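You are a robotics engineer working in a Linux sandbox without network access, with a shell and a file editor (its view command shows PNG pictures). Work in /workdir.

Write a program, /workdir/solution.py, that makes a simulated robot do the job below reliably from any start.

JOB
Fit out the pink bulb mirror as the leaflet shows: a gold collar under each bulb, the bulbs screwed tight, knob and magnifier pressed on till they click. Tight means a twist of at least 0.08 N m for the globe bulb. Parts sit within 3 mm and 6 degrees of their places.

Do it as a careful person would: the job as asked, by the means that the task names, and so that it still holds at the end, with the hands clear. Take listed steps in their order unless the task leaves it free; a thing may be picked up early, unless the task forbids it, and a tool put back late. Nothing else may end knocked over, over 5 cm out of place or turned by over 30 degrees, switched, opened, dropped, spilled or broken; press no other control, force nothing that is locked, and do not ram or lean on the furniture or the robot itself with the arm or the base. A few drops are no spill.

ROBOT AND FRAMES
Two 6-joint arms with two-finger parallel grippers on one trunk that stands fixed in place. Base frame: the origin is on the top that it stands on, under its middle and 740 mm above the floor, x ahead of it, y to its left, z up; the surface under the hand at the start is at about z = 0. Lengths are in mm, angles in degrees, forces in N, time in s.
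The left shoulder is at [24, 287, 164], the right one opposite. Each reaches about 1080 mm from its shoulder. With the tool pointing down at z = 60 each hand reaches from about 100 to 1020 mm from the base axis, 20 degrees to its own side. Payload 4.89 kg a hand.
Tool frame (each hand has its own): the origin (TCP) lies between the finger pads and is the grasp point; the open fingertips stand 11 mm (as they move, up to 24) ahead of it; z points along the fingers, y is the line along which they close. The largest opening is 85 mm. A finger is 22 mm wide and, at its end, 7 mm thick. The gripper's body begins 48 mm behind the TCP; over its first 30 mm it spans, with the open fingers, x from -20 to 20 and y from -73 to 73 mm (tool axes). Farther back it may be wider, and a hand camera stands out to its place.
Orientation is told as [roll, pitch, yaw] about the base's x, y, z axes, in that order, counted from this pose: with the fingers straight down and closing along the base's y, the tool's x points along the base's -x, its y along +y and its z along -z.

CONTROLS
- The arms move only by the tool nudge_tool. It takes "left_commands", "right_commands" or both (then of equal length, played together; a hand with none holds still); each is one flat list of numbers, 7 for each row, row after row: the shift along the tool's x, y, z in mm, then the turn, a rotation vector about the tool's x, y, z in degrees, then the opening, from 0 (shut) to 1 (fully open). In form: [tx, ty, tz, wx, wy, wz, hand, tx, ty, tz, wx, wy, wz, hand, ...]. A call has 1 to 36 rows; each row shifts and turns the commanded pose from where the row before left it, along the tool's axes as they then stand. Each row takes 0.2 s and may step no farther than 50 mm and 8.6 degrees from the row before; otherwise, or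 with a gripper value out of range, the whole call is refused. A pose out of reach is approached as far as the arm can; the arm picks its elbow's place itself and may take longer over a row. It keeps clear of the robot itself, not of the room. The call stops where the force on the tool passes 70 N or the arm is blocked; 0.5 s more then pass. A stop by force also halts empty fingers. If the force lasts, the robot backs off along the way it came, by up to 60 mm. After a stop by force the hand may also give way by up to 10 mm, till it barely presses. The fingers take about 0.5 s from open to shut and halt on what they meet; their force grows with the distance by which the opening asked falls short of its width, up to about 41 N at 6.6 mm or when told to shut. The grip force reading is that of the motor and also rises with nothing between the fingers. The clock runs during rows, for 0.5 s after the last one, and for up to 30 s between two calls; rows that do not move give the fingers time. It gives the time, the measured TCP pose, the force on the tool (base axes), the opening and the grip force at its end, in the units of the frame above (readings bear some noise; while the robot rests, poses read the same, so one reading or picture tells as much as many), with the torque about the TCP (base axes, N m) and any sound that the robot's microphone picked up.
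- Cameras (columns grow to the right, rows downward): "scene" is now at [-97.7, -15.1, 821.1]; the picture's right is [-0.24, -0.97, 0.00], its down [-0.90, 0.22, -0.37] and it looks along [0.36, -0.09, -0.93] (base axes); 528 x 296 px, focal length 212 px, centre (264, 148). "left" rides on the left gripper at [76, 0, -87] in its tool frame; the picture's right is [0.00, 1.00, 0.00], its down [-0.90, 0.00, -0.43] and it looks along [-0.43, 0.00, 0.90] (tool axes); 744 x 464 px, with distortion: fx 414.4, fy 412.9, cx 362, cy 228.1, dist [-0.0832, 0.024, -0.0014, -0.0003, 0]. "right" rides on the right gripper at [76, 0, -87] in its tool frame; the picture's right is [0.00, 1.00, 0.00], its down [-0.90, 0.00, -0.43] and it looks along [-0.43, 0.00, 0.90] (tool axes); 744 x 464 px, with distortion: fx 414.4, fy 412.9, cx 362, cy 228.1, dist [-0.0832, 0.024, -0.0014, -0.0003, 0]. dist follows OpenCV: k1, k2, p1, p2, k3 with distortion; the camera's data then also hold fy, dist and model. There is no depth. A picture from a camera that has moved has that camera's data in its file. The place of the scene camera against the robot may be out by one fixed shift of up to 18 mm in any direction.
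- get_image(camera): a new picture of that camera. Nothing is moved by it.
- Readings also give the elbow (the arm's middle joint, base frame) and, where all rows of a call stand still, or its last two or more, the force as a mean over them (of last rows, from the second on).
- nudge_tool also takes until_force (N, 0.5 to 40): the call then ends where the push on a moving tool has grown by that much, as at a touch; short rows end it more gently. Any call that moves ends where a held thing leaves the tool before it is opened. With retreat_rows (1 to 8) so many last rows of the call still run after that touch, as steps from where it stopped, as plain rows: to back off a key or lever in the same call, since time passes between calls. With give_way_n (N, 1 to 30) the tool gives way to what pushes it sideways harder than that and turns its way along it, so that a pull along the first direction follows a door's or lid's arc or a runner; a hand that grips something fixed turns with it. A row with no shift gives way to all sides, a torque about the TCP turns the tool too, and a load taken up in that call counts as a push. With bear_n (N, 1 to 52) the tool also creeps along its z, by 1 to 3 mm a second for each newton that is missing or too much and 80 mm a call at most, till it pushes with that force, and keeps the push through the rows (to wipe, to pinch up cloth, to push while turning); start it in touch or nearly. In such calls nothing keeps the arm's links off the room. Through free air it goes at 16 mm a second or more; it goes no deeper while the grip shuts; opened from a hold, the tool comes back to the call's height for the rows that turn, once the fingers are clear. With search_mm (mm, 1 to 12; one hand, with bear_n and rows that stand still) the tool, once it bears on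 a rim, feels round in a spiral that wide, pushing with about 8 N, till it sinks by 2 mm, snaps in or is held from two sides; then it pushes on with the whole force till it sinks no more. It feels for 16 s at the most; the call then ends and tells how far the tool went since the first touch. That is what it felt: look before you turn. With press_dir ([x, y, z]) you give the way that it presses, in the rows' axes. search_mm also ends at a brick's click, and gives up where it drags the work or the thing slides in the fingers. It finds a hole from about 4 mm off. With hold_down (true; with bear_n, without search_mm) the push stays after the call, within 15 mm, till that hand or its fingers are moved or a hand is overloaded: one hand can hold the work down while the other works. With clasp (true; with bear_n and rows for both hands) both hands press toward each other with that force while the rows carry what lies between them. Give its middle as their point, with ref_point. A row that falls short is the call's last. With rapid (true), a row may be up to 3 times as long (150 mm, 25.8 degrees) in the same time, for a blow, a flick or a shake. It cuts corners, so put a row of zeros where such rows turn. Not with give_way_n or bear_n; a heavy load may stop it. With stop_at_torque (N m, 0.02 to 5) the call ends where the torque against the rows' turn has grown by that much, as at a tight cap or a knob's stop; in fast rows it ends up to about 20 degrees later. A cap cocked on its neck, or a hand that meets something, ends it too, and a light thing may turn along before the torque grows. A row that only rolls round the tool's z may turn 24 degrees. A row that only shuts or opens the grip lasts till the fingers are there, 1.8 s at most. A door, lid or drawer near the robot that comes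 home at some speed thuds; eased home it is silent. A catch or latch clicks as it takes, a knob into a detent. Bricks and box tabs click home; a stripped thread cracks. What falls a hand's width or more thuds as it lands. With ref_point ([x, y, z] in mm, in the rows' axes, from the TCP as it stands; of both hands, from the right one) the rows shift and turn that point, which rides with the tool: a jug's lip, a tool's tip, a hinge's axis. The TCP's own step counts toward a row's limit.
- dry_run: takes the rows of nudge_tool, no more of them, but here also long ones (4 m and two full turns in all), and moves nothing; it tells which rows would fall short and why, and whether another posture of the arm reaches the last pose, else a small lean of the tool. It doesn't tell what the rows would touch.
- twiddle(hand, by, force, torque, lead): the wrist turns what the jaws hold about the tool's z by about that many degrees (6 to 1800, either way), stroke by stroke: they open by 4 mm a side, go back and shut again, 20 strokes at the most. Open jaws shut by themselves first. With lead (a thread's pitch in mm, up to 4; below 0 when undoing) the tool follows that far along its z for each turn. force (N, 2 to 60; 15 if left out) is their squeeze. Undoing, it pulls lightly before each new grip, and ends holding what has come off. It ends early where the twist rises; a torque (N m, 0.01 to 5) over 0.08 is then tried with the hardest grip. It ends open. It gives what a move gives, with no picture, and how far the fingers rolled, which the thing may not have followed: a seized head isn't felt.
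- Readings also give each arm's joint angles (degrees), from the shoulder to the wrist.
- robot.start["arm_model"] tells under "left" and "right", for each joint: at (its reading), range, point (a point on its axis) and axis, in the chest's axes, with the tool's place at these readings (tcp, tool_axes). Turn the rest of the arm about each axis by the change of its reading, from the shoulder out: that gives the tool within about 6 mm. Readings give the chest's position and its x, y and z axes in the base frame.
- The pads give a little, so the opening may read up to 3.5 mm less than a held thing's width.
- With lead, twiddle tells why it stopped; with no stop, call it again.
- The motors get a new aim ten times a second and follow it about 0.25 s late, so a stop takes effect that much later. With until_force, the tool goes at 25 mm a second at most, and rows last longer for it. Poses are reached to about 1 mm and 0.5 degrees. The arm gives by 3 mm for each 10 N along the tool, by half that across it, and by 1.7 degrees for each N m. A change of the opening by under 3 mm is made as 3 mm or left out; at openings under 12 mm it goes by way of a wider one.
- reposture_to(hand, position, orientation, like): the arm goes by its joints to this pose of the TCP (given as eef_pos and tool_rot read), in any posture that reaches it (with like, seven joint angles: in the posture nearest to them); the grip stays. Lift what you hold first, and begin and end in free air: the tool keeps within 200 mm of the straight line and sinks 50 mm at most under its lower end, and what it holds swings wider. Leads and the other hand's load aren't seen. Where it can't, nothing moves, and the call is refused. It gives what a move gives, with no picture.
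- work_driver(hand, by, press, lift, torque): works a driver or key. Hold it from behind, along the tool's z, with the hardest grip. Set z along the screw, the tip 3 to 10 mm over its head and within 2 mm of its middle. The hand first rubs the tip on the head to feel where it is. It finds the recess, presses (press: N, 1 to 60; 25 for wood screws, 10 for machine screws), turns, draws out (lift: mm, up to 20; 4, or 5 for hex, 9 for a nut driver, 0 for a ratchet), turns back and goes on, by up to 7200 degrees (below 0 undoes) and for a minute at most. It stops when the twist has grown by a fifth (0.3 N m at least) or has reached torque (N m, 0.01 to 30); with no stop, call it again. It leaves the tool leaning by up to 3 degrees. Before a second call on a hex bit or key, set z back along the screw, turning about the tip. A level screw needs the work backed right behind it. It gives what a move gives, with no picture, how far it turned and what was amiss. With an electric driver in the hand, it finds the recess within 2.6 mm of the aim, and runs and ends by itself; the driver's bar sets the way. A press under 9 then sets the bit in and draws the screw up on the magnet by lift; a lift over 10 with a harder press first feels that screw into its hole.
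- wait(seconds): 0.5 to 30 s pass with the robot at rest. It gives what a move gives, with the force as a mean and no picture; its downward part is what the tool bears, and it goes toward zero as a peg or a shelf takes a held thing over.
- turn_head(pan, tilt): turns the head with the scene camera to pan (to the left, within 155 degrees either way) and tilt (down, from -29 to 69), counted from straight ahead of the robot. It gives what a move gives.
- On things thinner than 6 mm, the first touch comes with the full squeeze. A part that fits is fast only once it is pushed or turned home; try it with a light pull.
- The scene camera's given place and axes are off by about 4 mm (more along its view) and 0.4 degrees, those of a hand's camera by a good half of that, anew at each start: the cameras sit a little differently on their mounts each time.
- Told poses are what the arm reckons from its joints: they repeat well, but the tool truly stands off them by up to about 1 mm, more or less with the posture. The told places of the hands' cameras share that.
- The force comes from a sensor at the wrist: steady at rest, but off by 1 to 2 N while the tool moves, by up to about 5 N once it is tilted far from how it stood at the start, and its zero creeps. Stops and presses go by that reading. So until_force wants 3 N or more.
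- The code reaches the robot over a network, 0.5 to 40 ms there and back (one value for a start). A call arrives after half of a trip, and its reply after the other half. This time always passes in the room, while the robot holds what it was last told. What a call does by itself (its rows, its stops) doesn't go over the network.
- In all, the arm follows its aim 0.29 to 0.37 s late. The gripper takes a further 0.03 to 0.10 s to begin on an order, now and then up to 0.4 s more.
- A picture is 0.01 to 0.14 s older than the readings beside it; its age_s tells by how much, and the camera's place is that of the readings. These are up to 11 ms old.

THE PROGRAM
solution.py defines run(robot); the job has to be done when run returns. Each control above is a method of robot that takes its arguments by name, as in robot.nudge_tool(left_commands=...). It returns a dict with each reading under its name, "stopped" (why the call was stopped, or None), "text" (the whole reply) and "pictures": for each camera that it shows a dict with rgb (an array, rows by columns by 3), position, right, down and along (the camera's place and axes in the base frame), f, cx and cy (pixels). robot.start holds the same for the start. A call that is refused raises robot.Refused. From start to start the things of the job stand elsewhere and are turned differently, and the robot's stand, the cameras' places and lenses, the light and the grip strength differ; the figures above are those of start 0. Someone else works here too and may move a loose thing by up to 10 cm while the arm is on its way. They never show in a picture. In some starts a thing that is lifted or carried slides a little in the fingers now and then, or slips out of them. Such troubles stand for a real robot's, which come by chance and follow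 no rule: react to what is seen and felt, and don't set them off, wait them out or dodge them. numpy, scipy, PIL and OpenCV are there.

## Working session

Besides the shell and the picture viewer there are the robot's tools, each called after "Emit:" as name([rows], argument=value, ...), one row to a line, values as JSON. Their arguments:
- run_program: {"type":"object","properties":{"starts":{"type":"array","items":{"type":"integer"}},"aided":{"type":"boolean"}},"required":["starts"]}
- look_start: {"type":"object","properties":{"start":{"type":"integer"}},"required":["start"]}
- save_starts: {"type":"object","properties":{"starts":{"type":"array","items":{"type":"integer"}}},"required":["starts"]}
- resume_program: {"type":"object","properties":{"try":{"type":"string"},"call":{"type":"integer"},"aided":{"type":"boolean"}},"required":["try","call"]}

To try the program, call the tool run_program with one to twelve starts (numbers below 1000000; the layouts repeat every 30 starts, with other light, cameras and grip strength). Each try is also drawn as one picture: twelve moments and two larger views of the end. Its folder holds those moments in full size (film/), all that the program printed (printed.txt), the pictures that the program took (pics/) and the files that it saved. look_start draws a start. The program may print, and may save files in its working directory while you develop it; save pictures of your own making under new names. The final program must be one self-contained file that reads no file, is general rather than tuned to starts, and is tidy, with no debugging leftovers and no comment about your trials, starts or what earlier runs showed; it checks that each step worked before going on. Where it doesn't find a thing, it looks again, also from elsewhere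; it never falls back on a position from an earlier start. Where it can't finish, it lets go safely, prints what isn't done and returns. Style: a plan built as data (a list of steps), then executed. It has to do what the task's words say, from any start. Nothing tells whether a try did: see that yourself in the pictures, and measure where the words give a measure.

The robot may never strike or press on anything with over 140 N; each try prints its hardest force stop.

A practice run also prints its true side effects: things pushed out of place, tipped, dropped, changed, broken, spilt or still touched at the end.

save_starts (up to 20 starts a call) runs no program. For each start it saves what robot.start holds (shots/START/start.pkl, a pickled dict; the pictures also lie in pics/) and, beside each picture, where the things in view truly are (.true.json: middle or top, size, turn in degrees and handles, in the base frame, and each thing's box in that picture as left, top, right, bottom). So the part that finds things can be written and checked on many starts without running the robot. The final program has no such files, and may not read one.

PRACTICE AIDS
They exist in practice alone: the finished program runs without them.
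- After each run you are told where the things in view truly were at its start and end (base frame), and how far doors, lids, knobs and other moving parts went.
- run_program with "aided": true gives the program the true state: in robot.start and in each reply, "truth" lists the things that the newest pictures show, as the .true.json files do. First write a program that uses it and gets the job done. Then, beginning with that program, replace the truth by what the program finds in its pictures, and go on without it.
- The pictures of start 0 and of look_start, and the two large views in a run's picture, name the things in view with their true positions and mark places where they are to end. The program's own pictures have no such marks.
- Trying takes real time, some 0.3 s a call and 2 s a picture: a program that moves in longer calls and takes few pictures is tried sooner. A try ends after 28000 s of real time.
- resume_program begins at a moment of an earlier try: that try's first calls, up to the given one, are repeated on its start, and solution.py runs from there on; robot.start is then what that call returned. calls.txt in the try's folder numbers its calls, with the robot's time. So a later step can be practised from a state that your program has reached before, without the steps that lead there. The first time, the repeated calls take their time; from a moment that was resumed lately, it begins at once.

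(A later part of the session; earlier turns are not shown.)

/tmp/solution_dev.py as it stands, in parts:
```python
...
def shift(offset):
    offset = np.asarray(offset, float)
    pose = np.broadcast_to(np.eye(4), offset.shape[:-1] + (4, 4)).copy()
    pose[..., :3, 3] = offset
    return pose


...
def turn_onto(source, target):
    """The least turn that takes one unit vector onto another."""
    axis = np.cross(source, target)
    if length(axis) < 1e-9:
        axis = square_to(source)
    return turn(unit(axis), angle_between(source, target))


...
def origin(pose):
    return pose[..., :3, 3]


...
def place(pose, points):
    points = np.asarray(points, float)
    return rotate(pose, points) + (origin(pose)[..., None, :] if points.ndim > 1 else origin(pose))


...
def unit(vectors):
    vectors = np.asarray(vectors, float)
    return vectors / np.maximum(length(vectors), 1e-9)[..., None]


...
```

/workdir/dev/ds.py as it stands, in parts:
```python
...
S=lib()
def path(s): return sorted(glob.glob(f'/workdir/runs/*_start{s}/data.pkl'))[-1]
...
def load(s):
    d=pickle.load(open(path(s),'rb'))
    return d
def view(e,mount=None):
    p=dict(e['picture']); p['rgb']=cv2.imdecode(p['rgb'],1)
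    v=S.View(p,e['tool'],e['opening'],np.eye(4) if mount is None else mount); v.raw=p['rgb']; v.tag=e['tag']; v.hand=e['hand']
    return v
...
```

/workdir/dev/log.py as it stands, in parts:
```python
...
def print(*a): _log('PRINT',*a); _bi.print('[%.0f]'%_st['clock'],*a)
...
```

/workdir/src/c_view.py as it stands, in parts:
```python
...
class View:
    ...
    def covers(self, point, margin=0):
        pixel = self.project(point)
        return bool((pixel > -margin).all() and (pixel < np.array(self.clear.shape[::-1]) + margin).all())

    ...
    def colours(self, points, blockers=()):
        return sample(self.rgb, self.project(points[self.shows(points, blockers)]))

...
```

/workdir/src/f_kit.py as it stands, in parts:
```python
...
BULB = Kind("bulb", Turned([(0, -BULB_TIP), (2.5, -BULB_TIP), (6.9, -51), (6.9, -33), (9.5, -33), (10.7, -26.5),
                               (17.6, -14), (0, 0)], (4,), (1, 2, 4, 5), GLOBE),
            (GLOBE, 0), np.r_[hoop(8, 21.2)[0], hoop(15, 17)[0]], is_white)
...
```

Emit:
run_program(starts=[64,90,94,87,84,88,81,75,98,85,93,82], aided=true)

```text
start 64: the program ran to its end; ended at 1259 s after 504 calls; force stops 0; side effects: none; picture: runs/027_start64/film.png
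truly, at the start (base frame, mm): mirror frame middle [280.0, -25.0, 26.0], turned -90.0 degrees; bulb collar middle [42.0, 206.0, 7.0], turned -114.0 degrees; bulb collar middle [124.0, 227.0, 7.0], turned 48.0 degrees; bulb collar middle [231.0, 316.0, 7.0], turned -92.0 degrees; bulb collar middle [231.0, 191.0, 7.0], turned -51.0 degrees; bulb collar middle [396.0, 196.0, 7.0], turned 169.0 degrees; globe bulb middle [109.0, -260.0, 17.0], turned -154.0 degrees; globe bulb middle [510.0, -343.0, 17.0], turned -47.0 degrees; globe bulb middle [94.0, -79.0, 17.0], turned -31.0 degrees; globe bulb middle [285.0, -370.0, 17.0], turned -166.0 degrees; dimmer knob middle [455.0, 283.0, 10.0], turned 102.0 degrees; round magnifier middle [319.0, 192.0, 7.0], turned 175.0 degrees; mirror leaflet middle [557.0, -1.0, 133.0], turned -88.0 degrees; grommet cover middle [367.0, 425.0, 7.0], turned -90.0 degrees
truly, at the end (base frame, mm): mirror frame middle [274.0, -30.0, 26.0], turned -88.0 degrees; bulb collar middle [232.0, -150.0, 35.0], turned -121.0 degrees; bulb collar middle [330.0, 90.0, 35.0], turned 30.0 degrees; bulb collar middle [226.0, 87.0, 35.0], turned -90.0 degrees; bulb collar middle [337.0, -146.0, 35.0], turned -29.0 degrees; bulb collar middle [376.0, -28.0, 35.0], turned 131.0 degrees; globe bulb middle [376.0, -27.0, 68.0], turned 7.0 degrees; globe bulb middle [330.0, 90.0, 68.0], turned -23.0 degrees; globe bulb middle [337.0, -146.0, 68.0], turned 53.0 degrees; globe bulb middle [232.0, -149.0, 68.0], turned -49.0 degrees; globe bulb middle [225.0, 87.0, 68.0], turned -68.0 degrees; dimmer knob middle [172.0, -95.0, 41.0], turned 24.0 degrees; round magnifier middle [170.0, 22.0, 38.0], turned 147.0 degrees; bulb rack middle [305.0, -270.0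, 15.0], turned -90.0 degrees; mirror leaflet middle [557.0, -1.0, 133.0], turned -88.0 degrees
[139] collar 2: the collar isn't seen where it was
[1259] The mirror is fitted out.

start 90: the program ran to its end; ended at 1195 s after 517 calls; force stops 0; side effects: none; picture: runs/027_start90/film.png
truly, at the start (base frame, mm): mirror frame middle [280.0, -25.0, 26.0], turned -90.0 degrees; bulb collar middle [247.0, 295.0, 7.0], turned -74.0 degrees; bulb collar middle [133.0, 314.0, 7.0], turned 39.0 degrees; bulb collar middle [497.0, 220.0, 7.0], turned 104.0 degrees; bulb collar middle [87.0, 147.0, 7.0], turned -29.0 degrees; bulb collar middle [243.0, 187.0, 7.0], turned -36.0 degrees; globe bulb middle [227.0, -411.0, 17.0], turned -13.0 degrees; globe bulb middle [87.0, -187.0, 17.0], turned 41.0 degrees; globe bulb middle [267.0, -320.0, 17.0], turned -162.0 degrees; globe bulb middle [324.0, -225.0, 17.0], turned -35.0 degrees; globe bulb middle [322.0, -399.0, 17.0], turned 40.0 degrees; dimmer knob middle [330.0, 266.0, 10.0], turned 37.0 degrees; round magnifier middle [399.0, 226.0, 7.0], turned -79.0 degrees; mirror leaflet middle [562.0, -48.0, 133.0], turned -90.0 degrees; bulb rack middle [305.0, -270.0, 15.0], turned -90.0 degrees
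truly, at the end (base frame, mm): mirror frame middle [279.0, -27.0, 26.0], turned -90.0 degrees; bulb collar middle [338.0, -145.0, 35.0], turned 165.0 degrees; bulb collar middle [234.0, 91.0, 35.0], turned 38.0 degrees; bulb collar middle [380.0, -28.0, 35.0], turned 76.0 degrees; bulb collar middle [233.0, -144.0, 35.0], turned -60.0 degrees; bulb collar middle [340.0, 91.0, 35.0], turned -66.0 degrees; globe bulb middle [234.0, 91.0, 68.0], turned -81.0 degrees; globe bulb middle [338.0, -145.0, 68.0], turned 168.0 degrees; globe bulb middle [339.0, 91.0, 68.0], turned -75.0 degrees; globe bulb middle [233.0, -144.0, 68.0], turned -66.0 degrees; globe bulb middle [381.0, -27.0, 68.0], turned -120.0 degrees; dimmer knob middle [174.0, -88.0, 41.0], turned -12.0 degrees; round magnifier middle [177.0, 29.0, 38.0], turned -99.0 degrees; bulb rack middle [305.0, -270.0, 15.0], turned -90.0 degrees; mirror leaflet middle [562.0, -48.0, 133.0], turned -90.0 degrees
[1195] The mirror is fitted out.

start 94: the program ran to its end; ended at 1217 s after 488 calls; force stops 0; side effects: none; picture: runs/027_start94/film.png
truly, at the start (base frame, mm): mirror frame middle [280.0, -25.0, 26.0], turned -90.0 degrees; bulb collar middle [42.0, 206.0, 7.0], turned -114.0 degrees; bulb collar middle [124.0, 227.0, 7.0], turned 48.0 degrees; bulb collar middle [231.0, 316.0, 7.0], turned -92.0 degrees; bulb collar middle [231.0, 191.0, 7.0], turned -51.0 degrees; bulb collar middle [396.0, 196.0, 7.0], turned 169.0 degrees; globe bulb middle [109.0, -260.0, 17.0], turned -154.0 degrees; globe bulb middle [510.0, -343.0, 17.0], turned -47.0 degrees; globe bulb middle [94.0, -79.0, 17.0], turned -31.0 degrees; globe bulb middle [285.0, -370.0, 17.0], turned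 -166.0 degrees; globe bulb middle [178.0, -367.0, 17.0], turned 49.0 degrees; dimmer knob middle [455.0, 283.0, 10.0], turned 102.0 degrees; round magnifier middle [319.0, 192.0, 7.0], turned 175.0 degrees; mirror leaflet middle [557.0, -1.0, 133.0], turned -88.0 degrees; bulb rack middle [305.0, -270.0, 15.0], turned -90.0 degrees; grommet cover middle [367.0, 425.0, 7.0], turned -90.0 degrees
truly, at the end (base frame, mm): mirror frame middle [279.0, -26.0, 26.0], turned -90.0 degrees; bulb collar middle [339.0, -144.0, 35.0], turned -115.0 degrees; bulb collar middle [338.0, 92.0, 35.0], turned 46.0 degrees; bulb collar middle [234.0, 93.0, 35.0], turned -82.0 degrees; bulb collar middle [234.0, -144.0, 35.0], turned -51.0 degrees; bulb collar middle [381.0, -25.0, 35.0], turned 129.0 degrees; globe bulb middle [381.0, -25.0, 68.0], turned 7.0 degrees; globe bulb middle [339.0, 93.0, 68.0], turned -27.0 degrees; globe bulb middle [339.0, -143.0, 68.0], turned -69.0 degrees; globe bulb middle [234.0, -144.0, 68.0], turned -50.0 degrees; globe bulb middle [234.0, 92.0, 68.0], turned -87.0 degrees; dimmer knob middle [175.0, -88.0, 41.0], turned 22.0 degrees; round magnifier middle [177.0, 29.0, 38.0], turned 145.0 degrees; bulb rack middle [305.0, -270.0, 15.0], turned -90.0 degrees; mirror leaflet middle [557.0, -1.0, 133.0], turned -88.0 degrees
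[1217] The mirror is fitted out.

start 87: the program ran to its end; ended at 1172 s after 465 calls; force stops 0; side effects: none; picture: runs/027_start87/film.png
truly, at the start (base frame, mm): mirror frame middle [341.0, 19.0, 26.0], turned -90.0 degrees; bulb collar middle [250.0, 247.0, 7.0], turned 12.0 degrees; bulb collar middle [64.0, 101.0, 7.0], turned -11.0 degrees; bulb collar middle [326.0, 251.0, 7.0], turned 0.0 degrees; bulb collar middle [657.0, 271.0, 7.0], turned -33.0 degrees; bulb collar middle [539.0, 216.0, 7.0], turned -55.0 degrees; globe bulb middle [303.0, -297.0, 17.0], turned -51.0 degrees; globe bulb middle [476.0, -310.0, 17.0], turned 172.0 degrees; globe bulb middle [155.0, 113.0, 17.0], turned -116.0 degrees; globe bulb middle [184.0, -327.0, 17.0], turned 138.0 degrees; globe bulb middle [416.0, -161.0, 28.0], turned -74.0 degrees; dimmer knob middle [353.0, 372.0, 10.0], turned 123.0 degrees; round magnifier middle [188.0, 361.0, 7.0], turned 165.0 degrees; mirror leaflet middle [628.0, -40.0, 133.0], turned -90.0 degrees; bulb rack middle [355.0, -220.0, 15.0], turned -90.0 degrees; grommet cover middle [417.0, 475.0, 7.0], turned -90.0 degrees
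truly, at the end (base frame, mm): mirror frame middle [339.0, 19.0, 26.0], turned -90.0 degrees; bulb collar middle [400.0, -99.0, 35.0], turned -8.0 degrees; bulb collar middle [295.0, 137.0, 35.0], turned 20.0 degrees; bulb collar middle [442.0, 19.0, 35.0], turned -30.0 degrees; bulb collar middle [295.0, -99.0, 35.0], turned -72.0 degrees; bulb collar middle [400.0, 136.0, 35.0], turned -66.0 degrees; globe bulb middle [294.0, -99.0, 68.0], turned 33.0 degrees; globe bulb middle [399.0, 137.0, 68.0], turned -80.0 degrees; globe bulb middle [399.0, -99.0, 68.0], turned 118.0 degrees; globe bulb middle [294.0, 137.0, 68.0], turned -43.0 degrees; globe bulb middle [441.0, 19.0, 68.0], turned -74.0 degrees; dimmer knob middle [235.0, -43.0, 41.0], turned 82.0 degrees; round magnifier middle [237.0, 74.0, 38.0], turned 165.0 degrees; grommet cover middle [417.0, 475.0, 7.0], turned -90.0 degrees
[1172] The mirror is fitted out.

start 84: the program ran to its end; ended at 1127 s after 482 calls; force stops 0; side effects: none; picture: runs/027_start84/film.png
truly, at the start (base frame, mm): mirror frame middle [267.0, 16.0, 26.0], turned -176.0 degrees; bulb collar middle [183.0, 235.0, 7.0], turned -35.0 degrees; bulb collar middle [480.0, 199.0, 7.0], turned -8.0 degrees; bulb collar middle [491.0, 323.0, 7.0], turned 117.0 degrees; bulb collar middle [383.0, 240.0, 7.0], turned 141.0 degrees; bulb collar middle [411.0, 411.0, 7.0], turned -22.0 degrees; globe bulb middle [172.0, -329.0, 17.0], turned -59.0 degrees; globe bulb middle [363.0, -154.0, 17.0], turned 128.0 degrees; globe bulb middle [505.0, -334.0, 17.0], turned -26.0 degrees; globe bulb middle [281.0, -323.0, 17.0], turned -56.0 degrees; globe bulb middle [533.0, -233.0, 17.0], turned 121.0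 degrees; dimmer knob middle [543.0, 396.0, 10.0], turned -25.0 degrees; round magnifier middle [300.0, 274.0, 7.0], turned -136.0 degrees; bulb rack middle [355.0, -220.0, 15.0], turned -90.0 degrees; mirror leaflet middle [624.0, 25.0, 133.0], turned -90.0 degrees; grommet cover middle [417.0, 475.0, 7.0], turned -90.0 degrees
truly, at the end (base frame, mm): mirror frame middle [266.0, 15.0, 26.0], turned -176.0 degrees; bulb collar middle [381.0, 68.0, 35.0], turned -40.0 degrees; bulb collar middle [152.0, -53.0, 35.0], turned -44.0 degrees; bulb collar middle [273.0, -86.0, 35.0], turned 81.0 degrees; bulb collar middle [388.0, -36.0, 35.0], turned 126.0 degrees; bulb collar middle [146.0, 51.0, 35.0], turned -95.0 degrees; globe bulb middle [388.0, -36.0, 68.0], turned 19.0 degrees; globe bulb middle [274.0, -87.0, 68.0], turned 2.0 degrees; globe bulb middle [381.0, 68.0, 68.0], turned -69.0 degrees; globe bulb middle [153.0, -53.0, 68.0], turned -113.0 degrees; globe bulb middle [146.0, 52.0, 68.0], turned -66.0 degrees; dimmer knob middle [197.0, 115.0, 41.0], turned -72.0 degrees; round magnifier middle [314.0, 121.0, 38.0], turned -172.0 degrees; bulb rack middle [355.0, -221.0, 15.0], turned -90.0 degrees; mirror leaflet middle [624.0, 25.0, 133.0], turned -90.0 degrees
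[137] collar 2: the collar isn't seen where it was
[1014] bulb 5: the bulb didn't go onto its site: the hand ended 21.2 mm over its goal
[1128] The mirror is fitted out.

start 88: the program ran to its end; ended at 1190 s after 496 calls; force stops 0; side effects: none; picture: runs/027_start88/film.png
truly, at the start (base frame, mm): mirror frame middle [330.0, -75.0, 26.0], turned -90.0 degrees; bulb collar middle [338.0, 147.0, 7.0], turned -11.0 degrees; bulb collar middle [449.0, 205.0, 7.0], turned -46.0 degrees; bulb collar middle [506.0, 337.0, 7.0], turned 176.0 degrees; bulb collar middle [328.0, 241.0, 7.0], turned -180.0 degrees; bulb collar middle [569.0, 182.0, 7.0], turned 9.0 degrees; globe bulb middle [124.0, -123.0, 17.0], turned 127.0 degrees; globe bulb middle [381.0, -436.0, 17.0], turned 24.0 degrees; globe bulb middle [205.0, -430.0, 17.0], turned 37.0 degrees; globe bulb middle [28.0, -163.0, 17.0], turned 96.0 degrees; globe bulb middle [627.0, -376.0, 17.0], turned -79.0 degrees; dimmer knob middle [499.0, 57.0, 10.0], turned -98.0 degrees; round magnifier middle [458.0, 129.0, 7.0], turned 9.0 degrees; mirror leaflet middle [634.0, -85.0, 133.0], turned -90.0 degrees; bulb rack middle [355.0, -320.0, 15.0], turned -90.0 degrees; grommet cover middle [417.0, 375.0, 7.0], turned -90.0 degrees
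truly, at the end (base frame, mm): mirror frame middle [328.0, -75.0, 26.0], turned -90.0 degrees; bulb collar middle [283.0, -193.0, 35.0], turned -12.0 degrees; bulb collar middle [388.0, -193.0, 35.0], turned -126.0 degrees; bulb collar middle [429.0, -75.0, 35.0], turned 125.0 degrees; bulb collar middle [389.0, 43.0, 35.0], turned 130.0 degrees; bulb collar middle [284.0, 43.0, 35.0], turned -11.0 degrees; globe bulb middle [430.0, -75.0, 68.0], turned -166.0 degrees; globe bulb middle [388.0, 43.0, 68.0], turned -96.0 degrees; globe bulb middle [283.0, 43.0, 68.0], turned -149.0 degrees; globe bulb middle [388.0, -193.0, 68.0], turned -148.0 degrees; globe bulb middle [283.0, -193.0, 68.0], turned -19.0 degrees; dimmer knob middle [224.0, -137.0, 41.0], turned -118.0 degrees; round magnifier middle [226.0, -20.0, 38.0], turned -31.0 degrees; bulb rack middle [355.0, -320.0, 15.0], turned -90.0 degrees; mirror leaflet middle [634.0, -85.0, 133.0], turned -90.0 degrees
[1190] The mirror is fitted out.

start 81: the program ran to its end; ended at 1219 s after 508 calls; force stops 0; side effects: none; picture: runs/027_start81/film.png
truly, at the start (base frame, mm): mirror frame middle [330.0, 75.0, 26.0], turned -90.0 degrees; bulb collar middle [40.0, 272.0, 7.0], turned 53.0 degrees; bulb collar middle [221.0, 310.0, 7.0], turned 124.0 degrees; bulb collar middle [298.0, 297.0, 7.0], turned -96.0 degrees; bulb collar middle [254.0, 420.0, 7.0], turned -158.0 degrees; bulb collar middle [415.0, 318.0, 7.0], turned 102.0 degrees; globe bulb middle [287.0, -112.0, 17.0], turned 49.0 degrees; globe bulb middle [557.0, -226.0, 17.0], turned -92.0 degrees; globe bulb middle [357.0, -117.0, 17.0], turned -168.0 degrees; globe bulb middle [197.0, -265.0, 17.0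], turned -156.0 degrees; globe bulb middle [471.0, -170.0, 46.0], turned -90.0 degrees; dimmer knob middle [476.0, 418.0, 10.0], turned -49.0 degrees; round magnifier middle [617.0, 381.0, 7.0], turned 160.0 degrees; grommet cover middle [417.0, 525.0, 7.0], turned -90.0 degrees; cable grommet middle [437.0, 605.0, 10.0], turned -90.0 degrees; mirror leaflet middle [611.0, 94.0, 133.0], turned -90.0 degrees
truly, at the end (base frame, mm): mirror frame middle [330.0, 74.0, 26.0], turned -91.0 degrees; bulb collar middle [283.0, -44.0, 35.0], turned 12.0 degrees; bulb collar middle [391.0, 191.0, 35.0], turned 104.0 degrees; bulb collar middle [432.0, 73.0, 35.0], turned -105.0 degrees; bulb collar middle [285.0, 192.0, 35.0], turned 159.0 degrees; bulb collar middle [388.0, -45.0, 35.0], turned 62.0 degrees; globe bulb middle [391.0, 191.0, 68.0], turned -55.0 degrees; globe bulb middle [284.0, -44.0, 68.0], turned -61.0 degrees; globe bulb middle [286.0, 192.0, 68.0], turned -48.0 degrees; globe bulb middle [389.0, -45.0, 68.0], turned -92.0 degrees; globe bulb middle [432.0, 73.0, 68.0], turned -80.0 degrees; dimmer knob middle [225.0, 13.0, 41.0], turned -119.0 degrees; round magnifier middle [228.0, 130.0, 38.0], turned 115.0 degrees; bulb rack middle [355.0, -170.0, 15.0], turned -90.0 degrees
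[1220] The mirror is fitted out.

start 75: the program ran to its end; ended at 1180 s after 483 calls; force stops 0; side effects: none; picture: runs/027_start75/film.png
truly, at the start (base frame, mm): mirror frame middle [284.0, 14.0, 26.0], turned -4.0 degrees; bulb collar middle [283.0, 246.0, 7.0], turned 30.0 degrees; bulb collar middle [364.0, 276.0, 7.0], turned -10.0 degrees; bulb collar middle [389.0, 371.0, 7.0], turned -116.0 degrees; bulb collar middle [497.0, 395.0, 7.0], turned -149.0 degrees; bulb collar middle [433.0, 259.0, 7.0], turned 88.0 degrees; globe bulb middle [132.0, -288.0, 17.0], turned -119.0 degrees; globe bulb middle [297.0, -220.0, 46.0], turned -90.0 degrees; globe bulb middle [430.0, -165.0, 17.0], turned 153.0 degrees; globe bulb middle [393.0, -316.0, 17.0], turned -136.0 degrees; globe bulb middle [237.0, -334.0, 17.0], turned -68.0 degrees; round magnifier middle [525.0, 270.0, 7.0], turned 114.0 degrees; mirror leaflet middle [614.0, -32.0, 133.0], turned -90.0 degrees; grommet cover middle [417.0, 475.0, 7.0], turned -90.0 degrees; bulb rack middle [355.0, -220.0, 15.0], turned -90.0 degrees; cable grommet middle [437.0, 555.0, 10.0], turned -90.0 degrees
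truly, at the end (base frame, mm): mirror frame middle [283.0, 12.0, 26.0], turned -4.0 degrees; bulb collar middle [162.0, -25.0, 35.0], turned 16.0 degrees; bulb collar middle [405.0, 64.0, 35.0], turned -55.0 degrees; bulb collar middle [169.0, 81.0, 35.0], turned -149.0 degrees; bulb collar middle [398.0, -41.0, 35.0], turned 157.0 degrees; bulb collar middle [291.0, 114.0, 35.0], turned 55.0 degrees; globe bulb middle [405.0, 64.0, 68.0], turned -93.0 degrees; globe bulb middle [290.0, 114.0, 68.0], turned -33.0 degrees; globe bulb middle [163.0, -25.0, 68.0], turned -65.0 degrees; globe bulb middle [398.0, -40.0, 68.0], turned -65.0 degrees; globe bulb middle [169.0, 80.0, 68.0], turned -44.0 degrees; dimmer knob middle [338.0, -96.0, 41.0], turned -60.0 degrees; round magnifier middle [222.0, -86.0, 38.0], turned 71.0 degrees; bulb rack middle [355.0, -220.0, 15.0], turned -90.0 degrees; mirror leaflet middle [614.0, -32.0, 133.0], turned -90.0 degrees
[1180] The mirror is fitted out.

start 98: the program ran to its end; ended at 2136 s after 1123 calls; force stops 0; side effects: none; picture: runs/027_start98/film.png
truly, at the start (base frame, mm): mirror frame middle [223.0, 2.0, 26.0], turned 175.0 degrees; bulb collar middle [235.0, 388.0, 7.0], turned 98.0 degrees; bulb collar middle [578.0, 346.0, 7.0], turned 136.0 degrees; bulb collar middle [73.0, 197.0, 7.0], turned -177.0 degrees; bulb collar middle [400.0, 201.0, 7.0], turned -62.0 degrees; bulb collar middle [173.0, 228.0, 7.0], turned -140.0 degrees; globe bulb middle [109.0, -230.0, 17.0], turned 25.0 degrees; globe bulb middle [303.0, -355.0, 17.0], turned -138.0 degrees; globe bulb middle [198.0, -358.0, 17.0], turned -128.0 degrees; globe bulb middle [344.0, -278.0, 17.0], turned 175.0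 degrees; globe bulb middle [461.0, -324.0, 17.0], turned -145.0 degrees; dimmer knob middle [427.0, 386.0, 10.0], turned -105.0 degrees; round magnifier middle [465.0, 295.0, 7.0], turned -104.0 degrees; mirror leaflet middle [574.0, 25.0, 133.0], turned -90.0 degrees; bulb rack middle [305.0, -220.0, 15.0], turned -90.0 degrees; grommet cover middle [367.0, 475.0, 7.0], turned -90.0 degrees
truly, at the end (base frame, mm): mirror frame middle [242.0, -5.0, 26.0], turned 177.0 degrees; bulb collar middle [363.0, 34.0, 35.0], turned 44.0 degrees; bulb collar middle [121.0, -58.0, 35.0], turned 83.0 degrees; bulb collar middle [127.0, 47.0, 35.0], turned -121.0 degrees; bulb collar middle [237.0, -106.0, 35.0], turned -107.0 degrees; bulb collar middle [357.0, -71.0, 35.0], turned 177.0 degrees; globe bulb middle [237.0, -106.0, 68.0], turned 2.0 degrees; globe bulb middle [303.0, -355.0, 17.0], turned -138.0 degrees; globe bulb middle [198.0, -358.0, 17.0], turned -128.0 degrees; globe bulb middle [344.0, -278.0, 17.0], turned 175.0 degrees; globe bulb middle [461.0, -324.0, 17.0], turned -145.0 degrees; dimmer knob middle [186.0, 103.0, 41.0], turned -168.0 degrees; round magnifier middle [303.0, 94.0, 38.0], turned -126.0 degrees; bulb rack middle [305.0, -220.0, 15.0], turned -90.0 degrees; mirror leaflet middle [574.0, 25.0, 133.0], turned -90.0 degrees
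[775] bulb 2: no bulb is found that there is room to take
[931] bulb 2: no bulb is found that there is room to take
[1151] bulb 2: no bulb is found that there is room to take
[1377] bulb 2: no bulb is found that there is room to take
[1531] bulb 2: no bulb is found that there is room to take
[1727] bulb 2: no bulb is found that there is room to take
[1959] bulb 2: no bulb is found that there is room to take
[2128] bulb 2: no bulb is found that there is room to take
[2132] bulb 2: given up
[2136] Not done: bulb 2, bulb 3, bulb 4, bulb 5

start 85: the program ran to its end; ended at 1161 s after 471 calls; force stops 0; side effects: none; picture: runs/027_start85/film.png
truly, at the start (base frame, mm): mirror frame middle [300.0, 40.0, 26.0], turned 2.0 degrees; bulb collar middle [311.0, 317.0, 7.0], turned 62.0 degrees; bulb collar middle [231.0, 350.0, 7.0], turned 169.0 degrees; bulb collar middle [168.0, 244.0, 7.0], turned 168.0 degrees; bulb collar middle [275.0, 427.0, 7.0], turned -158.0 degrees; bulb collar middle [373.0, 230.0, 7.0], turned 109.0 degrees; globe bulb middle [457.0, -261.0, 17.0], turned -107.0 degrees; globe bulb middle [373.0, -284.0, 17.0], turned 55.0 degrees; globe bulb middle [-2.0, -148.0, 17.0], turned -96.0 degrees; globe bulb middle [363.0, -170.0, 46.0], turned -90.0 degrees; globe bulb middle [220.0, -258.0, 17.0], turned 173.0 degrees; dimmer knob middle [102.0, 249.0, 10.0], turned -159.0 degrees; round magnifier middle [455.0, 340.0, 7.0], turned 26.0 degrees; mirror leaflet middle [580.0, 47.0, 133.0], turned -90.0 degrees; grommet cover middle [367.0, 525.0, 7.0], turned -90.0 degrees; bulb rack middle [305.0, -170.0, 15.0], turned -90.0 degrees
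truly, at the end (base frame, mm): mirror frame middle [297.0, 39.0, 26.0], turned 3.0 degrees; bulb collar middle [412.0, 104.0, 35.0], turned 12.0 degrees; bulb collar middle [182.0, -11.0, 35.0], turned 143.0 degrees; bulb collar middle [177.0, 94.0, 35.0], turned -170.0 degrees; bulb collar middle [418.0, -1.0, 35.0], turned 135.0 degrees; bulb collar middle [293.0, 141.0, 35.0], turned 82.0 degrees; globe bulb middle [417.0, 0.0, 68.0], turned -57.0 degrees; globe bulb middle [177.0, 94.0, 68.0], turned -92.0 degrees; globe bulb middle [181.0, -11.0, 68.0], turned -126.0 degrees; globe bulb middle [293.0, 141.0, 68.0], turned -47.0 degrees; globe bulb middle [413.0, 105.0, 68.0], turned -60.0 degrees; dimmer knob middle [364.0, -62.0, 41.0], turned -177.0 degrees; round magnifier middle [247.0, -65.0, 38.0], turned -21.0 degrees; bulb rack middle [305.0, -170.0, 15.0], turned -90.0 degrees; mirror leaflet middle [580.0, 47.0, 133.0], turned -90.0 degrees
[1161] The mirror is fitted out.

start 93: the program ran to its end; ended at 1214 s after 477 calls; force stops 0; side effects: none; picture: runs/027_start93/film.png
truly, at the start (base frame, mm): mirror frame middle [304.0, 49.0, 26.0], turned -90.0 degrees; bulb collar middle [58.0, 263.0, 7.0], turned 35.0 degrees; bulb collar middle [482.0, 336.0, 7.0], turned 73.0 degrees; bulb collar middle [257.0, 291.0, 7.0], turned -44.0 degrees; bulb collar middle [351.0, 323.0, 7.0], turned -7.0 degrees; globe bulb middle [548.0, -227.0, 17.0], turned 37.0 degrees; globe bulb middle [292.0, -262.0, 17.0], turned -63.0 degrees; globe bulb middle [83.0, -253.0, 17.0], turned 151.0 degrees; globe bulb middle [120.0, 72.0, 17.0], turned 71.0 degrees; globe bulb middle [398.0, -231.0, 17.0], turned 152.0 degrees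; dimmer knob middle [371.0, 414.0, 10.0], turned -54.0 degrees; round magnifier middle [254.0, 392.0, 7.0], turned -171.0 degrees; mirror leaflet middle [574.0, 75.0, 133.0], turned -90.0 degrees; grommet cover middle [367.0, 525.0, 7.0], turned -90.0 degrees; nylon roller middle [302.0, 490.0, 4.0], turned -90.0 degrees; cable grommet middle [387.0, 605.0, 10.0], turned -90.0 degrees
truly, at the end (base frame, mm): mirror frame middle [301.0, 49.0, 26.0], turned -91.0 degrees; bulb collar middle [257.0, 167.0, 35.0], turned 13.0 degrees; bulb collar middle [255.0, -69.0, 35.0], turned -104.0 degrees; bulb collar middle [403.0, 47.0, 35.0], turned 44.0 degrees; bulb collar middle [363.0, 165.0, 35.0], turned -64.0 degrees; bulb collar middle [359.0, -71.0, 35.0], turned -17.0 degrees; globe bulb middle [403.0, 47.0, 68.0], turned -139.0 degrees; globe bulb middle [363.0, 166.0, 68.0], turned -110.0 degrees; globe bulb middle [254.0, -69.0, 68.0], turned -70.0 degrees; globe bulb middle [258.0, 167.0, 68.0], turned 72.0 degrees; globe bulb middle [359.0, -70.0, 68.0], turned -84.0 degrees; dimmer knob middle [196.0, -12.0, 41.0], turned -125.0 degrees; round magnifier middle [200.0, 105.0, 38.0], turned 148.0 degrees; mirror leaflet middle [574.0, 75.0, 133.0], turned -90.0 degrees; nylon roller middle [302.0, 490.0, 4.0], turned -90.0 degrees
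[1214] The mirror is fitted out.

start 82: the program ran to its end; ended at 1169 s after 489 calls; force stops 0; side effects: none; picture: runs/027_start82/film.png
truly, at the start (base frame, mm): mirror frame middle [254.0, 5.0, 26.0], turned -158.0 degrees; bulb collar middle [215.0, 227.0, 7.0], turned -2.0 degrees; bulb collar middle [449.0, 261.0, 7.0], turned -80.0 degrees; bulb collar middle [224.0, 305.0, 7.0], turned 106.0 degrees; bulb collar middle [330.0, 259.0, 7.0], turned -14.0 degrees; globe bulb middle [239.0, -220.0, 46.0], turned -90.0 degrees; globe bulb middle [419.0, -286.0, 17.0], turned -118.0 degrees; globe bulb middle [374.0, -344.0, 17.0], turned 0.0 degrees; globe bulb middle [510.0, -349.0, 17.0], turned -33.0 degrees; globe bulb middle [183.0, -319.0, 17.0], turned -115.0 degrees; dimmer knob middle [488.0, 323.0, 10.0], turned -149.0 degrees; round magnifier middle [325.0, 377.0, 7.0], turned -12.0 degrees; mirror leaflet middle [612.0, 38.0, 133.0], turned -91.0 degrees; bulb rack middle [355.0, -220.0, 15.0], turned -90.0 degrees; grommet cover middle [417.0, 475.0, 7.0], turned -90.0 degrees; cable grommet middle [437.0, 555.0, 10.0], turned -90.0 degrees
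truly, at the end (base frame, mm): mirror frame middle [261.0, 4.0, 26.0], turned -158.0 degrees; bulb collar middle [393.0, -7.0, 35.0], turned -20.0 degrees; bulb collar middle [353.0, 90.0, 35.0], turned -65.0 degrees; bulb collar middle [299.0, -90.0, 35.0], turned -118.0 degrees; bulb collar middle [134.0, 1.0, 35.0], turned 148.0 degrees; bulb collar middle [174.0, -96.0, 35.0], turned -32.0 degrees; globe bulb middle [299.0, -91.0, 68.0], turned -68.0 degrees; globe bulb middle [134.0, 1.0, 68.0], turned 146.0 degrees; globe bulb middle [353.0, 90.0, 68.0], turned -83.0 degrees; globe bulb middle [392.0, -7.0, 68.0], turned -69.0 degrees; globe bulb middle [174.0, -96.0, 68.0], turned -111.0 degrees; dimmer knob middle [164.0, 77.0, 41.0], turned 143.0 degrees; round magnifier middle [273.0, 119.0, 38.0], turned -29.0 degrees; bulb rack middle [355.0, -220.0, 15.0], turned -90.0 degrees; mirror leaflet middle [612.0, 38.0, 133.0], turned -91.0 degrees
[1169] The mirror is fitted out.
```

```bash
cd /workdir; cat dev/lg.sh; grep -n "" runs/027_start98/log.txt | awk -F'[][]' '{split($2,a," "); if (a[2]>560 && a[2]<960) print}' | cut -c1-260 | head -130
```

```text
#!/bin/bash
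# lg.sh run pattern before after
cut -c1-${W:-200} runs/$1/log.txt | grep -v -E "^.{18,22}choose|refit FRAME.* s 0.[6-9]|refit part.* s 0.[6-9]|use (left|right)" | grep -m${M:-1} -B${3:-10} -A${4:-3} -E "$2"
199:[ 325  585.5 p64]    twiddle left {'by': 1500, 'force': 15, 'torque': 0.2, 'lead': 2.8} [236.7, -106.0, 96.5] F [-0.9, 0.3, 0.0] op 64.4  {'fingers rolled': 900.0, 'strokes': 6}
200:[ 326  620.9 p64]    twiddle left {'by': 1500, 'force': 15, 'torque': 0.2, 'lead': 2.8} [237.0, -106.3, 96.4] F [-0.4, -0.6, -0.3] op 64.7 the twist at the wrist rose to the torque asked fo {'fingers rolled': 188.0, 'strokes': 4}
201:[ 331  625.5 p65] confirm bulb 1 v65 87.5
202:[ 331  625.5 p65]      refit FRAME [0.2 0.5 0. ] s 0.86
203:[ 331  625.5 p65]      refit part [-0.7  0.2 -7.9] s 0.88
204:[ 331  625.5 p65]  -> confirm  h 85.3 err [-0.2  0.1  0.8] tilt 0/0 cpu 0.1
205:[ 331  625.5 p65]  -> choose (bulb@[ 319. -352.   22.]/0.88 right (by_the_globe 7 4))  cpu 0.2
206:[ 331  625.5 p65] use right
207:[ 335  643.5 p65] inspect bulb@[ 319. -352.   22.]/0.88
208:[ 341  651.1 p67]  -> inspect  GONE cpu 0.8
209:[ 341  651.1 p67]  -> choose (bulb@[ 213. -353.   22.]/0.87 right (by_the_globe 7 4))  cpu 0.1
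210:[ 341  651.1 p67] use right
211:[ 341  651.1 p67] inspect bulb@[ 213. -353.   22.]/0.87
212:[ 347  659.8 p69]  -> inspect  GONE cpu 0.9
213:[ 347  659.8 p69]  -> choose (bulb@[ 477. -323.   22.]/0.85 right (by_the_globe 7 4))  cpu 0.1
214:[ 347  659.8 p69] use right
215:[ 347  659.8 p69] inspect bulb@[ 477. -323.   22.]/0.85
216:[ 353  667.9 p71]  -> inspect  GONE cpu 0.8
217:[ 353  667.9 p71]  -> choose (bulb@[ 357. -288.   22.]/0.84 right (by_the_globe 7 4))  cpu 0.1
218:[ 353  667.9 p71] use right
219:[ 353  667.9 p71] inspect bulb@[ 357. -288.   22.]/0.84
220:[ 359  675.2 p73]  -> inspect  GONE cpu 0.8
221:[ 359  675.2 p73]  -> choose (bulb@[494.  -5.  20.]/0.54 None None)  cpu 0.6
222:[ 359  675.2 p73] use right
223:[ 359  675.2 p73] inspect bulb@[494.  -5.  20.]/0.54
224:[ 365  684.3 p75]  -> inspect  GONE cpu 0.8
225:[ 365  684.3 p75] use left
226:[ 369  701.9 p75] survey
227:[ 391  730.9 p82]      refit FRAME [-0.1 -0.2  0. ] s 0.80
228:[ 391  730.9 p82]  -> survey  (bulb@[ 213. -353.   22.]/0.91 bulb@[ 357. -288.   22.]/0.88 bulb@[ 477. -323.   23.]/0.87 bulb@[ 318. -352.   22.]/0.83 magnifier@[389. 558.  12.]/0.46) rack [ 304.5 -219.8    0. ] leaflet [478.9  24.2   0. ] cpu 8.3
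229:[ 391  730.9 p82]  -> choose (bulb@[ 213. -353.   22.]/0.91 right (by_the_globe 7 4))  cpu 0.1
230:[ 391  730.9 p82] use right
231:[ 395  755.2 p82] inspect bulb@[ 213. -353.   22.]/0.91
232:[ 401  767.0 p84]  -> inspect  GONE cpu 0.9
233:[ 401  767.0 p84]  -> choose (bulb@[ 357. -288.   22.]/0.88 right (by_the_globe 7 4))  cpu 0.1
234:[ 401  767.0 p84] use right
235:[ 401  767.0 p84] inspect bulb@[ 357. -288.   22.]/0.88
236:[ 407  774.6 p86]  -> inspect  GONE cpu 0.8
237:[ 407  774.6 p86] PRINT bulb 2: no bulb is found that there is room to take
238:[ 407  774.6 p86] back_off
239:[ 410  778.5 p86]  -> choose (bulb@[ 477. -323.   23.]/0.87 right (by_the_globe 7 4))  cpu 0.1
240:[ 410  778.5 p86] use right
241:[ 410  778.5 p86] inspect bulb@[ 477. -323.   23.]/0.87
242:[ 416  785.3 p88]  -> inspect  GONE cpu 0.9
243:[ 416  785.3 p88]  -> choose (bulb@[ 318. -352.   22.]/0.83 right (by_the_globe 7 4))  cpu 0.1
244:[ 416  785.3 p88] use right
245:[ 416  785.3 p88] inspect bulb@[ 318. -352.   22.]/0.83
246:[ 422  793.0 p90]  -> inspect  GONE cpu 0.9
247:[ 422  793.0 p90] use right
248:[ 422  793.0 p90] survey
249:[ 443  823.2 p97]      refit FRAME [ 0.1 -1.   0. ] s 0.74
250:[ 443  823.2 p97]  -> survey  (magnifier@[389. 558.  12.]/0.46) rack [ 304.9 -221.1    0. ] leaflet [478.9  24.2   0. ] cpu 7.4
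251:[ 443  823.2 p97] use left
252:[ 447  847.8 p97] survey
253:[ 468  873.1 p104]      refit FRAME [0.3 1.1 0. ] s 0.80
254:[ 468  873.1 p104]  -> survey  (bulb@[ 213. -352.   24.]/0.88 bulb@[ 319. -351.   23.]/0.85 bulb@[ 357. -288.   23.]/0.84 bulb@[ 477. -323.   23.]/0.49 bulb@[495. 103.  23.]/0.48 magnifier@[389. 558.  12.]/0.46) rack [ 305.  -219.6    0. ] leaflet [478.9  
255:[ 468  873.1 p104]  -> choose (bulb@[ 213. -352.   24.]/0.88 right (by_the_globe 7 4))  cpu 0.2
256:[ 468  873.1 p104] use right
257:[ 472  897.7 p104] inspect bulb@[ 213. -352.   24.]/0.88
258:[ 478  909.2 p106]  -> inspect  GONE cpu 0.8
259:[ 478  909.2 p106]  -> choose (bulb@[ 319. -351.   23.]/0.85 right (by_the_globe 7 4))  cpu 0.1
260:[ 478  909.2 p106] use right
261:[ 478  909.2 p106] inspect bulb@[ 319. -351.   23.]/0.85
262:[ 484  916.4 p108]  -> inspect  GONE cpu 0.8
263:[ 484  916.4 p108]  -> choose (bulb@[ 357. -288.   23.]/0.84 right (by_the_globe 7 4))  cpu 0.1
264:[ 484  916.4 p108] use right
265:[ 484  916.4 p108] inspect bulb@[ 357. -288.   23.]/0.84
266:[ 490  923.5 p110]  -> inspect  GONE cpu 0.9
267:[ 490  923.5 p110]  -> choose (bulb@[ 477. -323.   23.]/0.49 right (by_the_globe_anyhow 5 3))  cpu 0.3
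268:[ 490  923.5 p110] use right
269:[ 490  923.5 p110] inspect bulb@[ 477. -323.   23.]/0.49
270:[ 496  931.0 p112]  -> inspect  GONE cpu 0.8
271:[ 496  931.0 p112] PRINT bulb 2: no bulb is found that there is room to take
272:[ 496  931.0 p112] back_off
273:[ 499  934.9 p112]  -> choose (bulb@[495. 103.  23.]/0.48 None None)  cpu 0.7
274:[ 499  934.9 p112] use left
275:[ 503  952.3 p112] inspect bulb@[495. 103.  23.]/0.48
276:[ 509  959.1 p114]  -> inspect  GONE cpu 0.9
277:[ 509  959.1 p114] use right
```

```bash
cd /workdir/dev && cat ds.py st.py && cat > c1.py <<'P'
import pickle,cv2,numpy as np
ims=[]
for n in (66,68,76,80):
    d=pickle.load(open('/workdir/runs/027_start98/v%03d.pkl'%n,'rb'))
    im=cv2.imdecode(d['picture']['rgb'],1)[:,:,::-1].copy()
    cv2.putText(im,'%d %s'%(n,d['hand']),(10,30),0,1,(0,0,255),2)
    ims.append(im)
cv2.imwrite('/workdir/view/a.png',np.vstack([np.hstack(ims[:2]),np.hstack(ims[2:])]))
P
python3 c1.py
```

```text
import pickle,glob,cv2,numpy as np,sys
sys.path.insert(0,'/workdir')
np.set_printoptions(precision=2,suppress=True,linewidth=200)
def lib():
    import types
    m=types.ModuleType('sol'); sys.modules['sol']=m
    for f in sorted(glob.glob('/workdir/src/*.py')): exec(compile(open(f).read(),f,'exec'),m.__dict__)
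    return m
S=lib()
def path(s): return sorted(glob.glob(f'/workdir/runs/*_start{s}/data.pkl'))[-1]
STARTS=[0,3,5,10,11,12,13,18,21,22,23,27,28,29]
def load(s):
    d=pickle.load(open(path(s),'rb'))
    return d
def view(e,mount=None):
    p=dict(e['picture']); p['rgb']=cv2.imdecode(p['rgb'],1)
    v=S.View(p,e['tool'],e['opening'],np.eye(4) if mount is None else mount); v.raw=p['rgb']; v.tag=e['tag']; v.hand=e['hand']
    return v
def tile(ims,cols,out,sc=1,labels=None):
    ims=[np.ascontiguousarray(np.clip(i,0,255).astype(np.uint8)) for i in ims]
    ims=[cv2.cvtColor(i,cv2.COLOR_GRAY2RGB) if i.ndim==2 else i for i in ims]
    if sc!=1: ims=[cv2.resize(i,None,fx=sc,fy=sc,interpolation=cv2.INTER_CUBIC if sc>1 else cv2.INTER_AREA) for i in ims]
    if labels:
        for i,l in zip(ims,labels): cv2.putText(i,str(l),(3,13),0,0.45,(0,255,255),1)
    H=max(i.shape[0] for i in ims);W=max(i.shape[1] for i in ims)
    ims=[cv2.copyMakeBorder(i,0,H-i.shape[0],0,W-i.shape[1],0) for i in ims]
    while len(ims)%cols: ims.append(ims[0]*0)
    cv2.imwrite(out,np.vstack([np.hstack(ims[i:i+cols]) for i in range(0,len(ims),cols)])[:,:,::-1])
"""rebuild a Fitter from a vNNN.pkl"""
from ds import *
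class Dummy:
    start={}
    class Refused(Exception): pass
    def dry_run(s,**k): return {}
def setpose(arm,tool,opening):
    h=arm.hand
    ypr=S.Rotation.from_matrix((tool@S.inverse(S.DOWN))[:3,:3]).as_euler('ZYX',degrees=True)
    j=S.joints_for(h,tool[None])[0]
    arm.readings={h+'_tool_rot':ypr[::-1],h+'_eef_pos':tool[:3,3].copy(),h+'_opening':opening,h+'_joint angles':np.insert(j,2,0)}
def state(run,n):
    e=pickle.load(open(f'/workdir/runs/{run}/v{n:03d}.pkl','rb'))
    f=S.Fitter(Dummy()); f.arm=f.arms[e['hand']]; b=f.bench; d=e['bench']
    K={k.name:k for k in [*S.KINDS,*S.OVERTURNED.values()]}
    b.frame=b.first_frame=d['frame']; b.rack=d['rack']; b.leaflet=d['leaflet']; b.clutter=d['clutter']
    b.loose=[S.Part(K[a],p,s) for a,p,s in d['loose']]
    b.mounted={s:d['mounted'][s.name] for s in S.PLAN if s.name in d['mounted']}
    setpose(f.arm,e['tool'],e['opening']); f.arm.mount=e['mount']
    if e['held']: f.arm.held=S.Part(K[e['held'][0]],e['held'][1])
    return f,e
```

View /workdir/view/a.png

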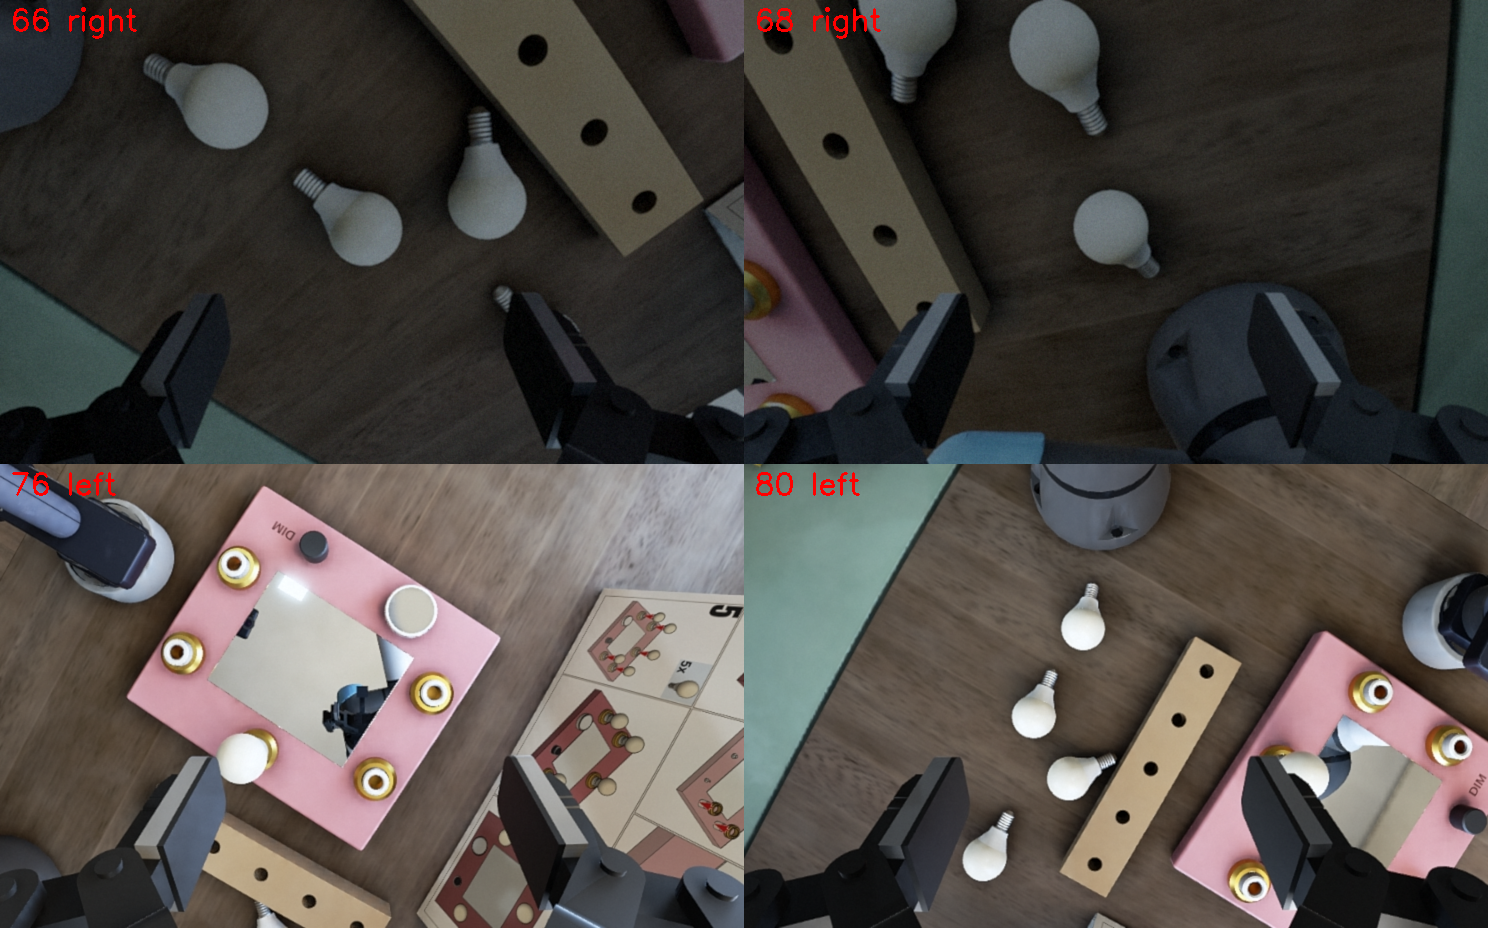

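```bash
cd /workdir/dev && cat > c2.py <<'P'
from st import *
import os,re,sys
pts=np.array([(u,v,28) for u in (-140,-100,-50,50,100,140) for v in (-125,-85,85,125)]+[(u,v,28) for u in(-140,-95,95,140) for v in (-10,10,30)],float)
rows=[]
for run in sorted(glob.glob('/workdir/runs/0[12]*_start*')):
    r=os.path.basename(run)
    if int(r[:3])<17 or r[:3] in('023','024','026'): continue
    fs=sorted(glob.glob(run+'/v*.pkl'))
    out={}
    for fn in fs[7:]:
        e=pickle.load(open(fn,'rb'))
        if 'bench' not in e or e['bench']['frame'] is None: continue
        o=out.setdefault(e['hand'],dict(pink=[],white=[],n=0))
        if len(o['pink'])>=8 and len(o['white'])>=5: continue
        v=view(e,e['mount'])
        c=v.colours(S.place(e['bench']['frame'],pts))
        if len(c)>12: o['pink'].append(np.median(c,0))
        for k,p,s in e['bench']['loose']:
            if k=='bulb' and s>0.7 and v.covers(S.origin(p),-30):
                pose=S.shift(S.origin(p))@S.turn_onto(S.Z,S.unit(v.eye-S.origin(p)))
                c=v.colours(S.place(pose,S.BULB.skin))
                if len(c)>30: o['white'].append(np.median(c,0))
    for h,o in out.items():
        if o['pink']:
            p=np.array(o['pink']); w=np.array(o['white']) if o['white'] else np.full((1,3),np.nan)
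            rows.append((np.median(p.mean(1)),r,h,np.median(p,0).round(),p.mean(1).min().round(),p.mean(1).max().round(),np.median(w,0).round(),w.mean(1).min().round()))
rows.sort(key=lambda x:x[0])
pickle.dump(rows,open('c2.pkl','wb'))
for i,x in enumerate(rows):
    if i<22 or i>len(rows)-8 or i%12==0: print(i,'%.0f'%x[0],*x[1:])
P
timeout 550 python3 c2.py
```

```text
0 94 027_start98 right [102.  86.  95.] 88.0 109.0 [105. 114. 117.] 100.0
1 165 017_start4 left [195. 145. 155.] 138.0 172.0 [190. 187. 173.] 172.0
2 169 018_start7 right [191. 152. 166.] 164.0 184.0 [200. 203. 201.] 186.0
3 170 027_start88 left [189. 156. 164.] 131.0 189.0 [183. 190. 186.] 180.0
4 172 022_start51 left [191. 155. 169.] 160.0 191.0 [193. 198. 201.] 191.0
5 172 020_start35 left [205. 155. 160.] 162.0 187.0 [220. 213. 202.] 152.0
6 172 022_start51 right [205. 153. 160.] 165.0 199.0 [221. 210. 202.] 200.0
7 173 020_start25 right [209. 156. 168.] 158.0 196.0 [189. 183. 178.] 177.0
8 174 025_start68 left [209. 152. 160.] 167.0 194.0 [219. 209. 200.] 200.0
9 175 018_start17 left [199. 156. 168.] 157.0 188.0 [195. 195. 191.] 190.0
10 175 022_start55 left [197. 159. 169.] 148.0 198.0 [206. 212. 208.] 168.0
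11 175 022_start53 left [204. 157. 165.] 159.0 193.0 [211. 213. 211.] 184.0
12 176 019_start25 right [208. 153. 165.] 150.0 185.0 [203. 193. 187.] 175.0
13 177 022_start56 left [202. 156. 170.] 148.0 204.0 [212. 206. 197.] 200.0
14 177 020_start34 left [203. 158. 171.] 146.0 195.0 [210. 213. 209.] 197.0
15 178 025_start64 left [209. 160. 171.] 148.0 191.0 [209. 210. 205.] 198.0
16 178 027_start64 left [208. 159. 170.] 137.0 194.0 [222. 222. 220.] 180.0
17 179 025_start69 left [214. 160. 160.] 143.0 188.0 [225. 209. 194.] 201.0
18 179 025_start65 left [206. 161. 168.] 126.0 197.0 [192. 197. 196.] 191.0
19 179 021_start34 left [204. 161. 171.] 142.0 186.0 [207. 209. 207.] 197.0
20 180 027_start85 right [210. 159. 171.] 154.0 189.0 [224. 222. 220.] 218.0
21 181 017_start3 left [207. 161. 178.] 149.0 207.0 [203. 205. 202.] 180.0
24 181 027_start85 left [204. 164. 176.] 160.0 200.0 [215. 221. 216.] 178.0
36 185 017_start0 right [219. 163. 172.] 158.0 202.0 [223. 216. 211.] 205.0
48 187 027_start75 left [215. 169. 175.] 159.0 204.0 [213. 215. 206.] 184.0
60 190 021_start34 right [231. 170. 171.] 184.0 201.0 [254. 241. 227.] 229.0
72 193 027_start81 left [214. 174. 187.] 174.0 214.0 [233. 237. 237.] 200.0
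84 195 025_start63 right [222. 176. 188.] 179.0 210.0 [237. 241. 237.] 209.0
96 198 022_start55 right [241. 175. 185.] 181.0 228.0 [254. 252. 247.] 226.0
108 201 018_start6 left [231. 181. 194.] 173.0 219.0 [234. 231. 227.] 167.0
120 205 020_start29 left [231. 185. 195.] 158.0 225.0 [240. 237. 233.] 235.0
132 210 027_start81 right [222. 192. 213.] 182.0 219.0 [223. 232. 234.] 201.0
144 216 022_start57 right [240. 196. 211.] 195.0 233.0 [249. 252. 253.] 166.0
147 218 021_start46 right [254. 198. 203.] 189.0 230.0 [254. 254. 253.] 190.0
148 218 027_start93 right [243. 198. 209.] 203.0 230.0 [254. 254. 253.] 245.0
149 219 025_start67 right [242. 199. 216.] 191.0 224.0 [252. 254. 249.] 216.0
150 223 020_start30 right [253. 204. 214.] 200.0 234.0 [255. 255. 255.] 244.0
151 226 020_start32 right [245. 209. 223.] 187.0 235.0 [230. 235. 234.] 233.0
152 230 027_start87 right [251. 210. 226.] 212.0 237.0 [254. 254. 254.] 247.0
153 234 021_start39 left [254. 214. 233.] 217.0 242.0 [254. 254. 253.] 166.0
```

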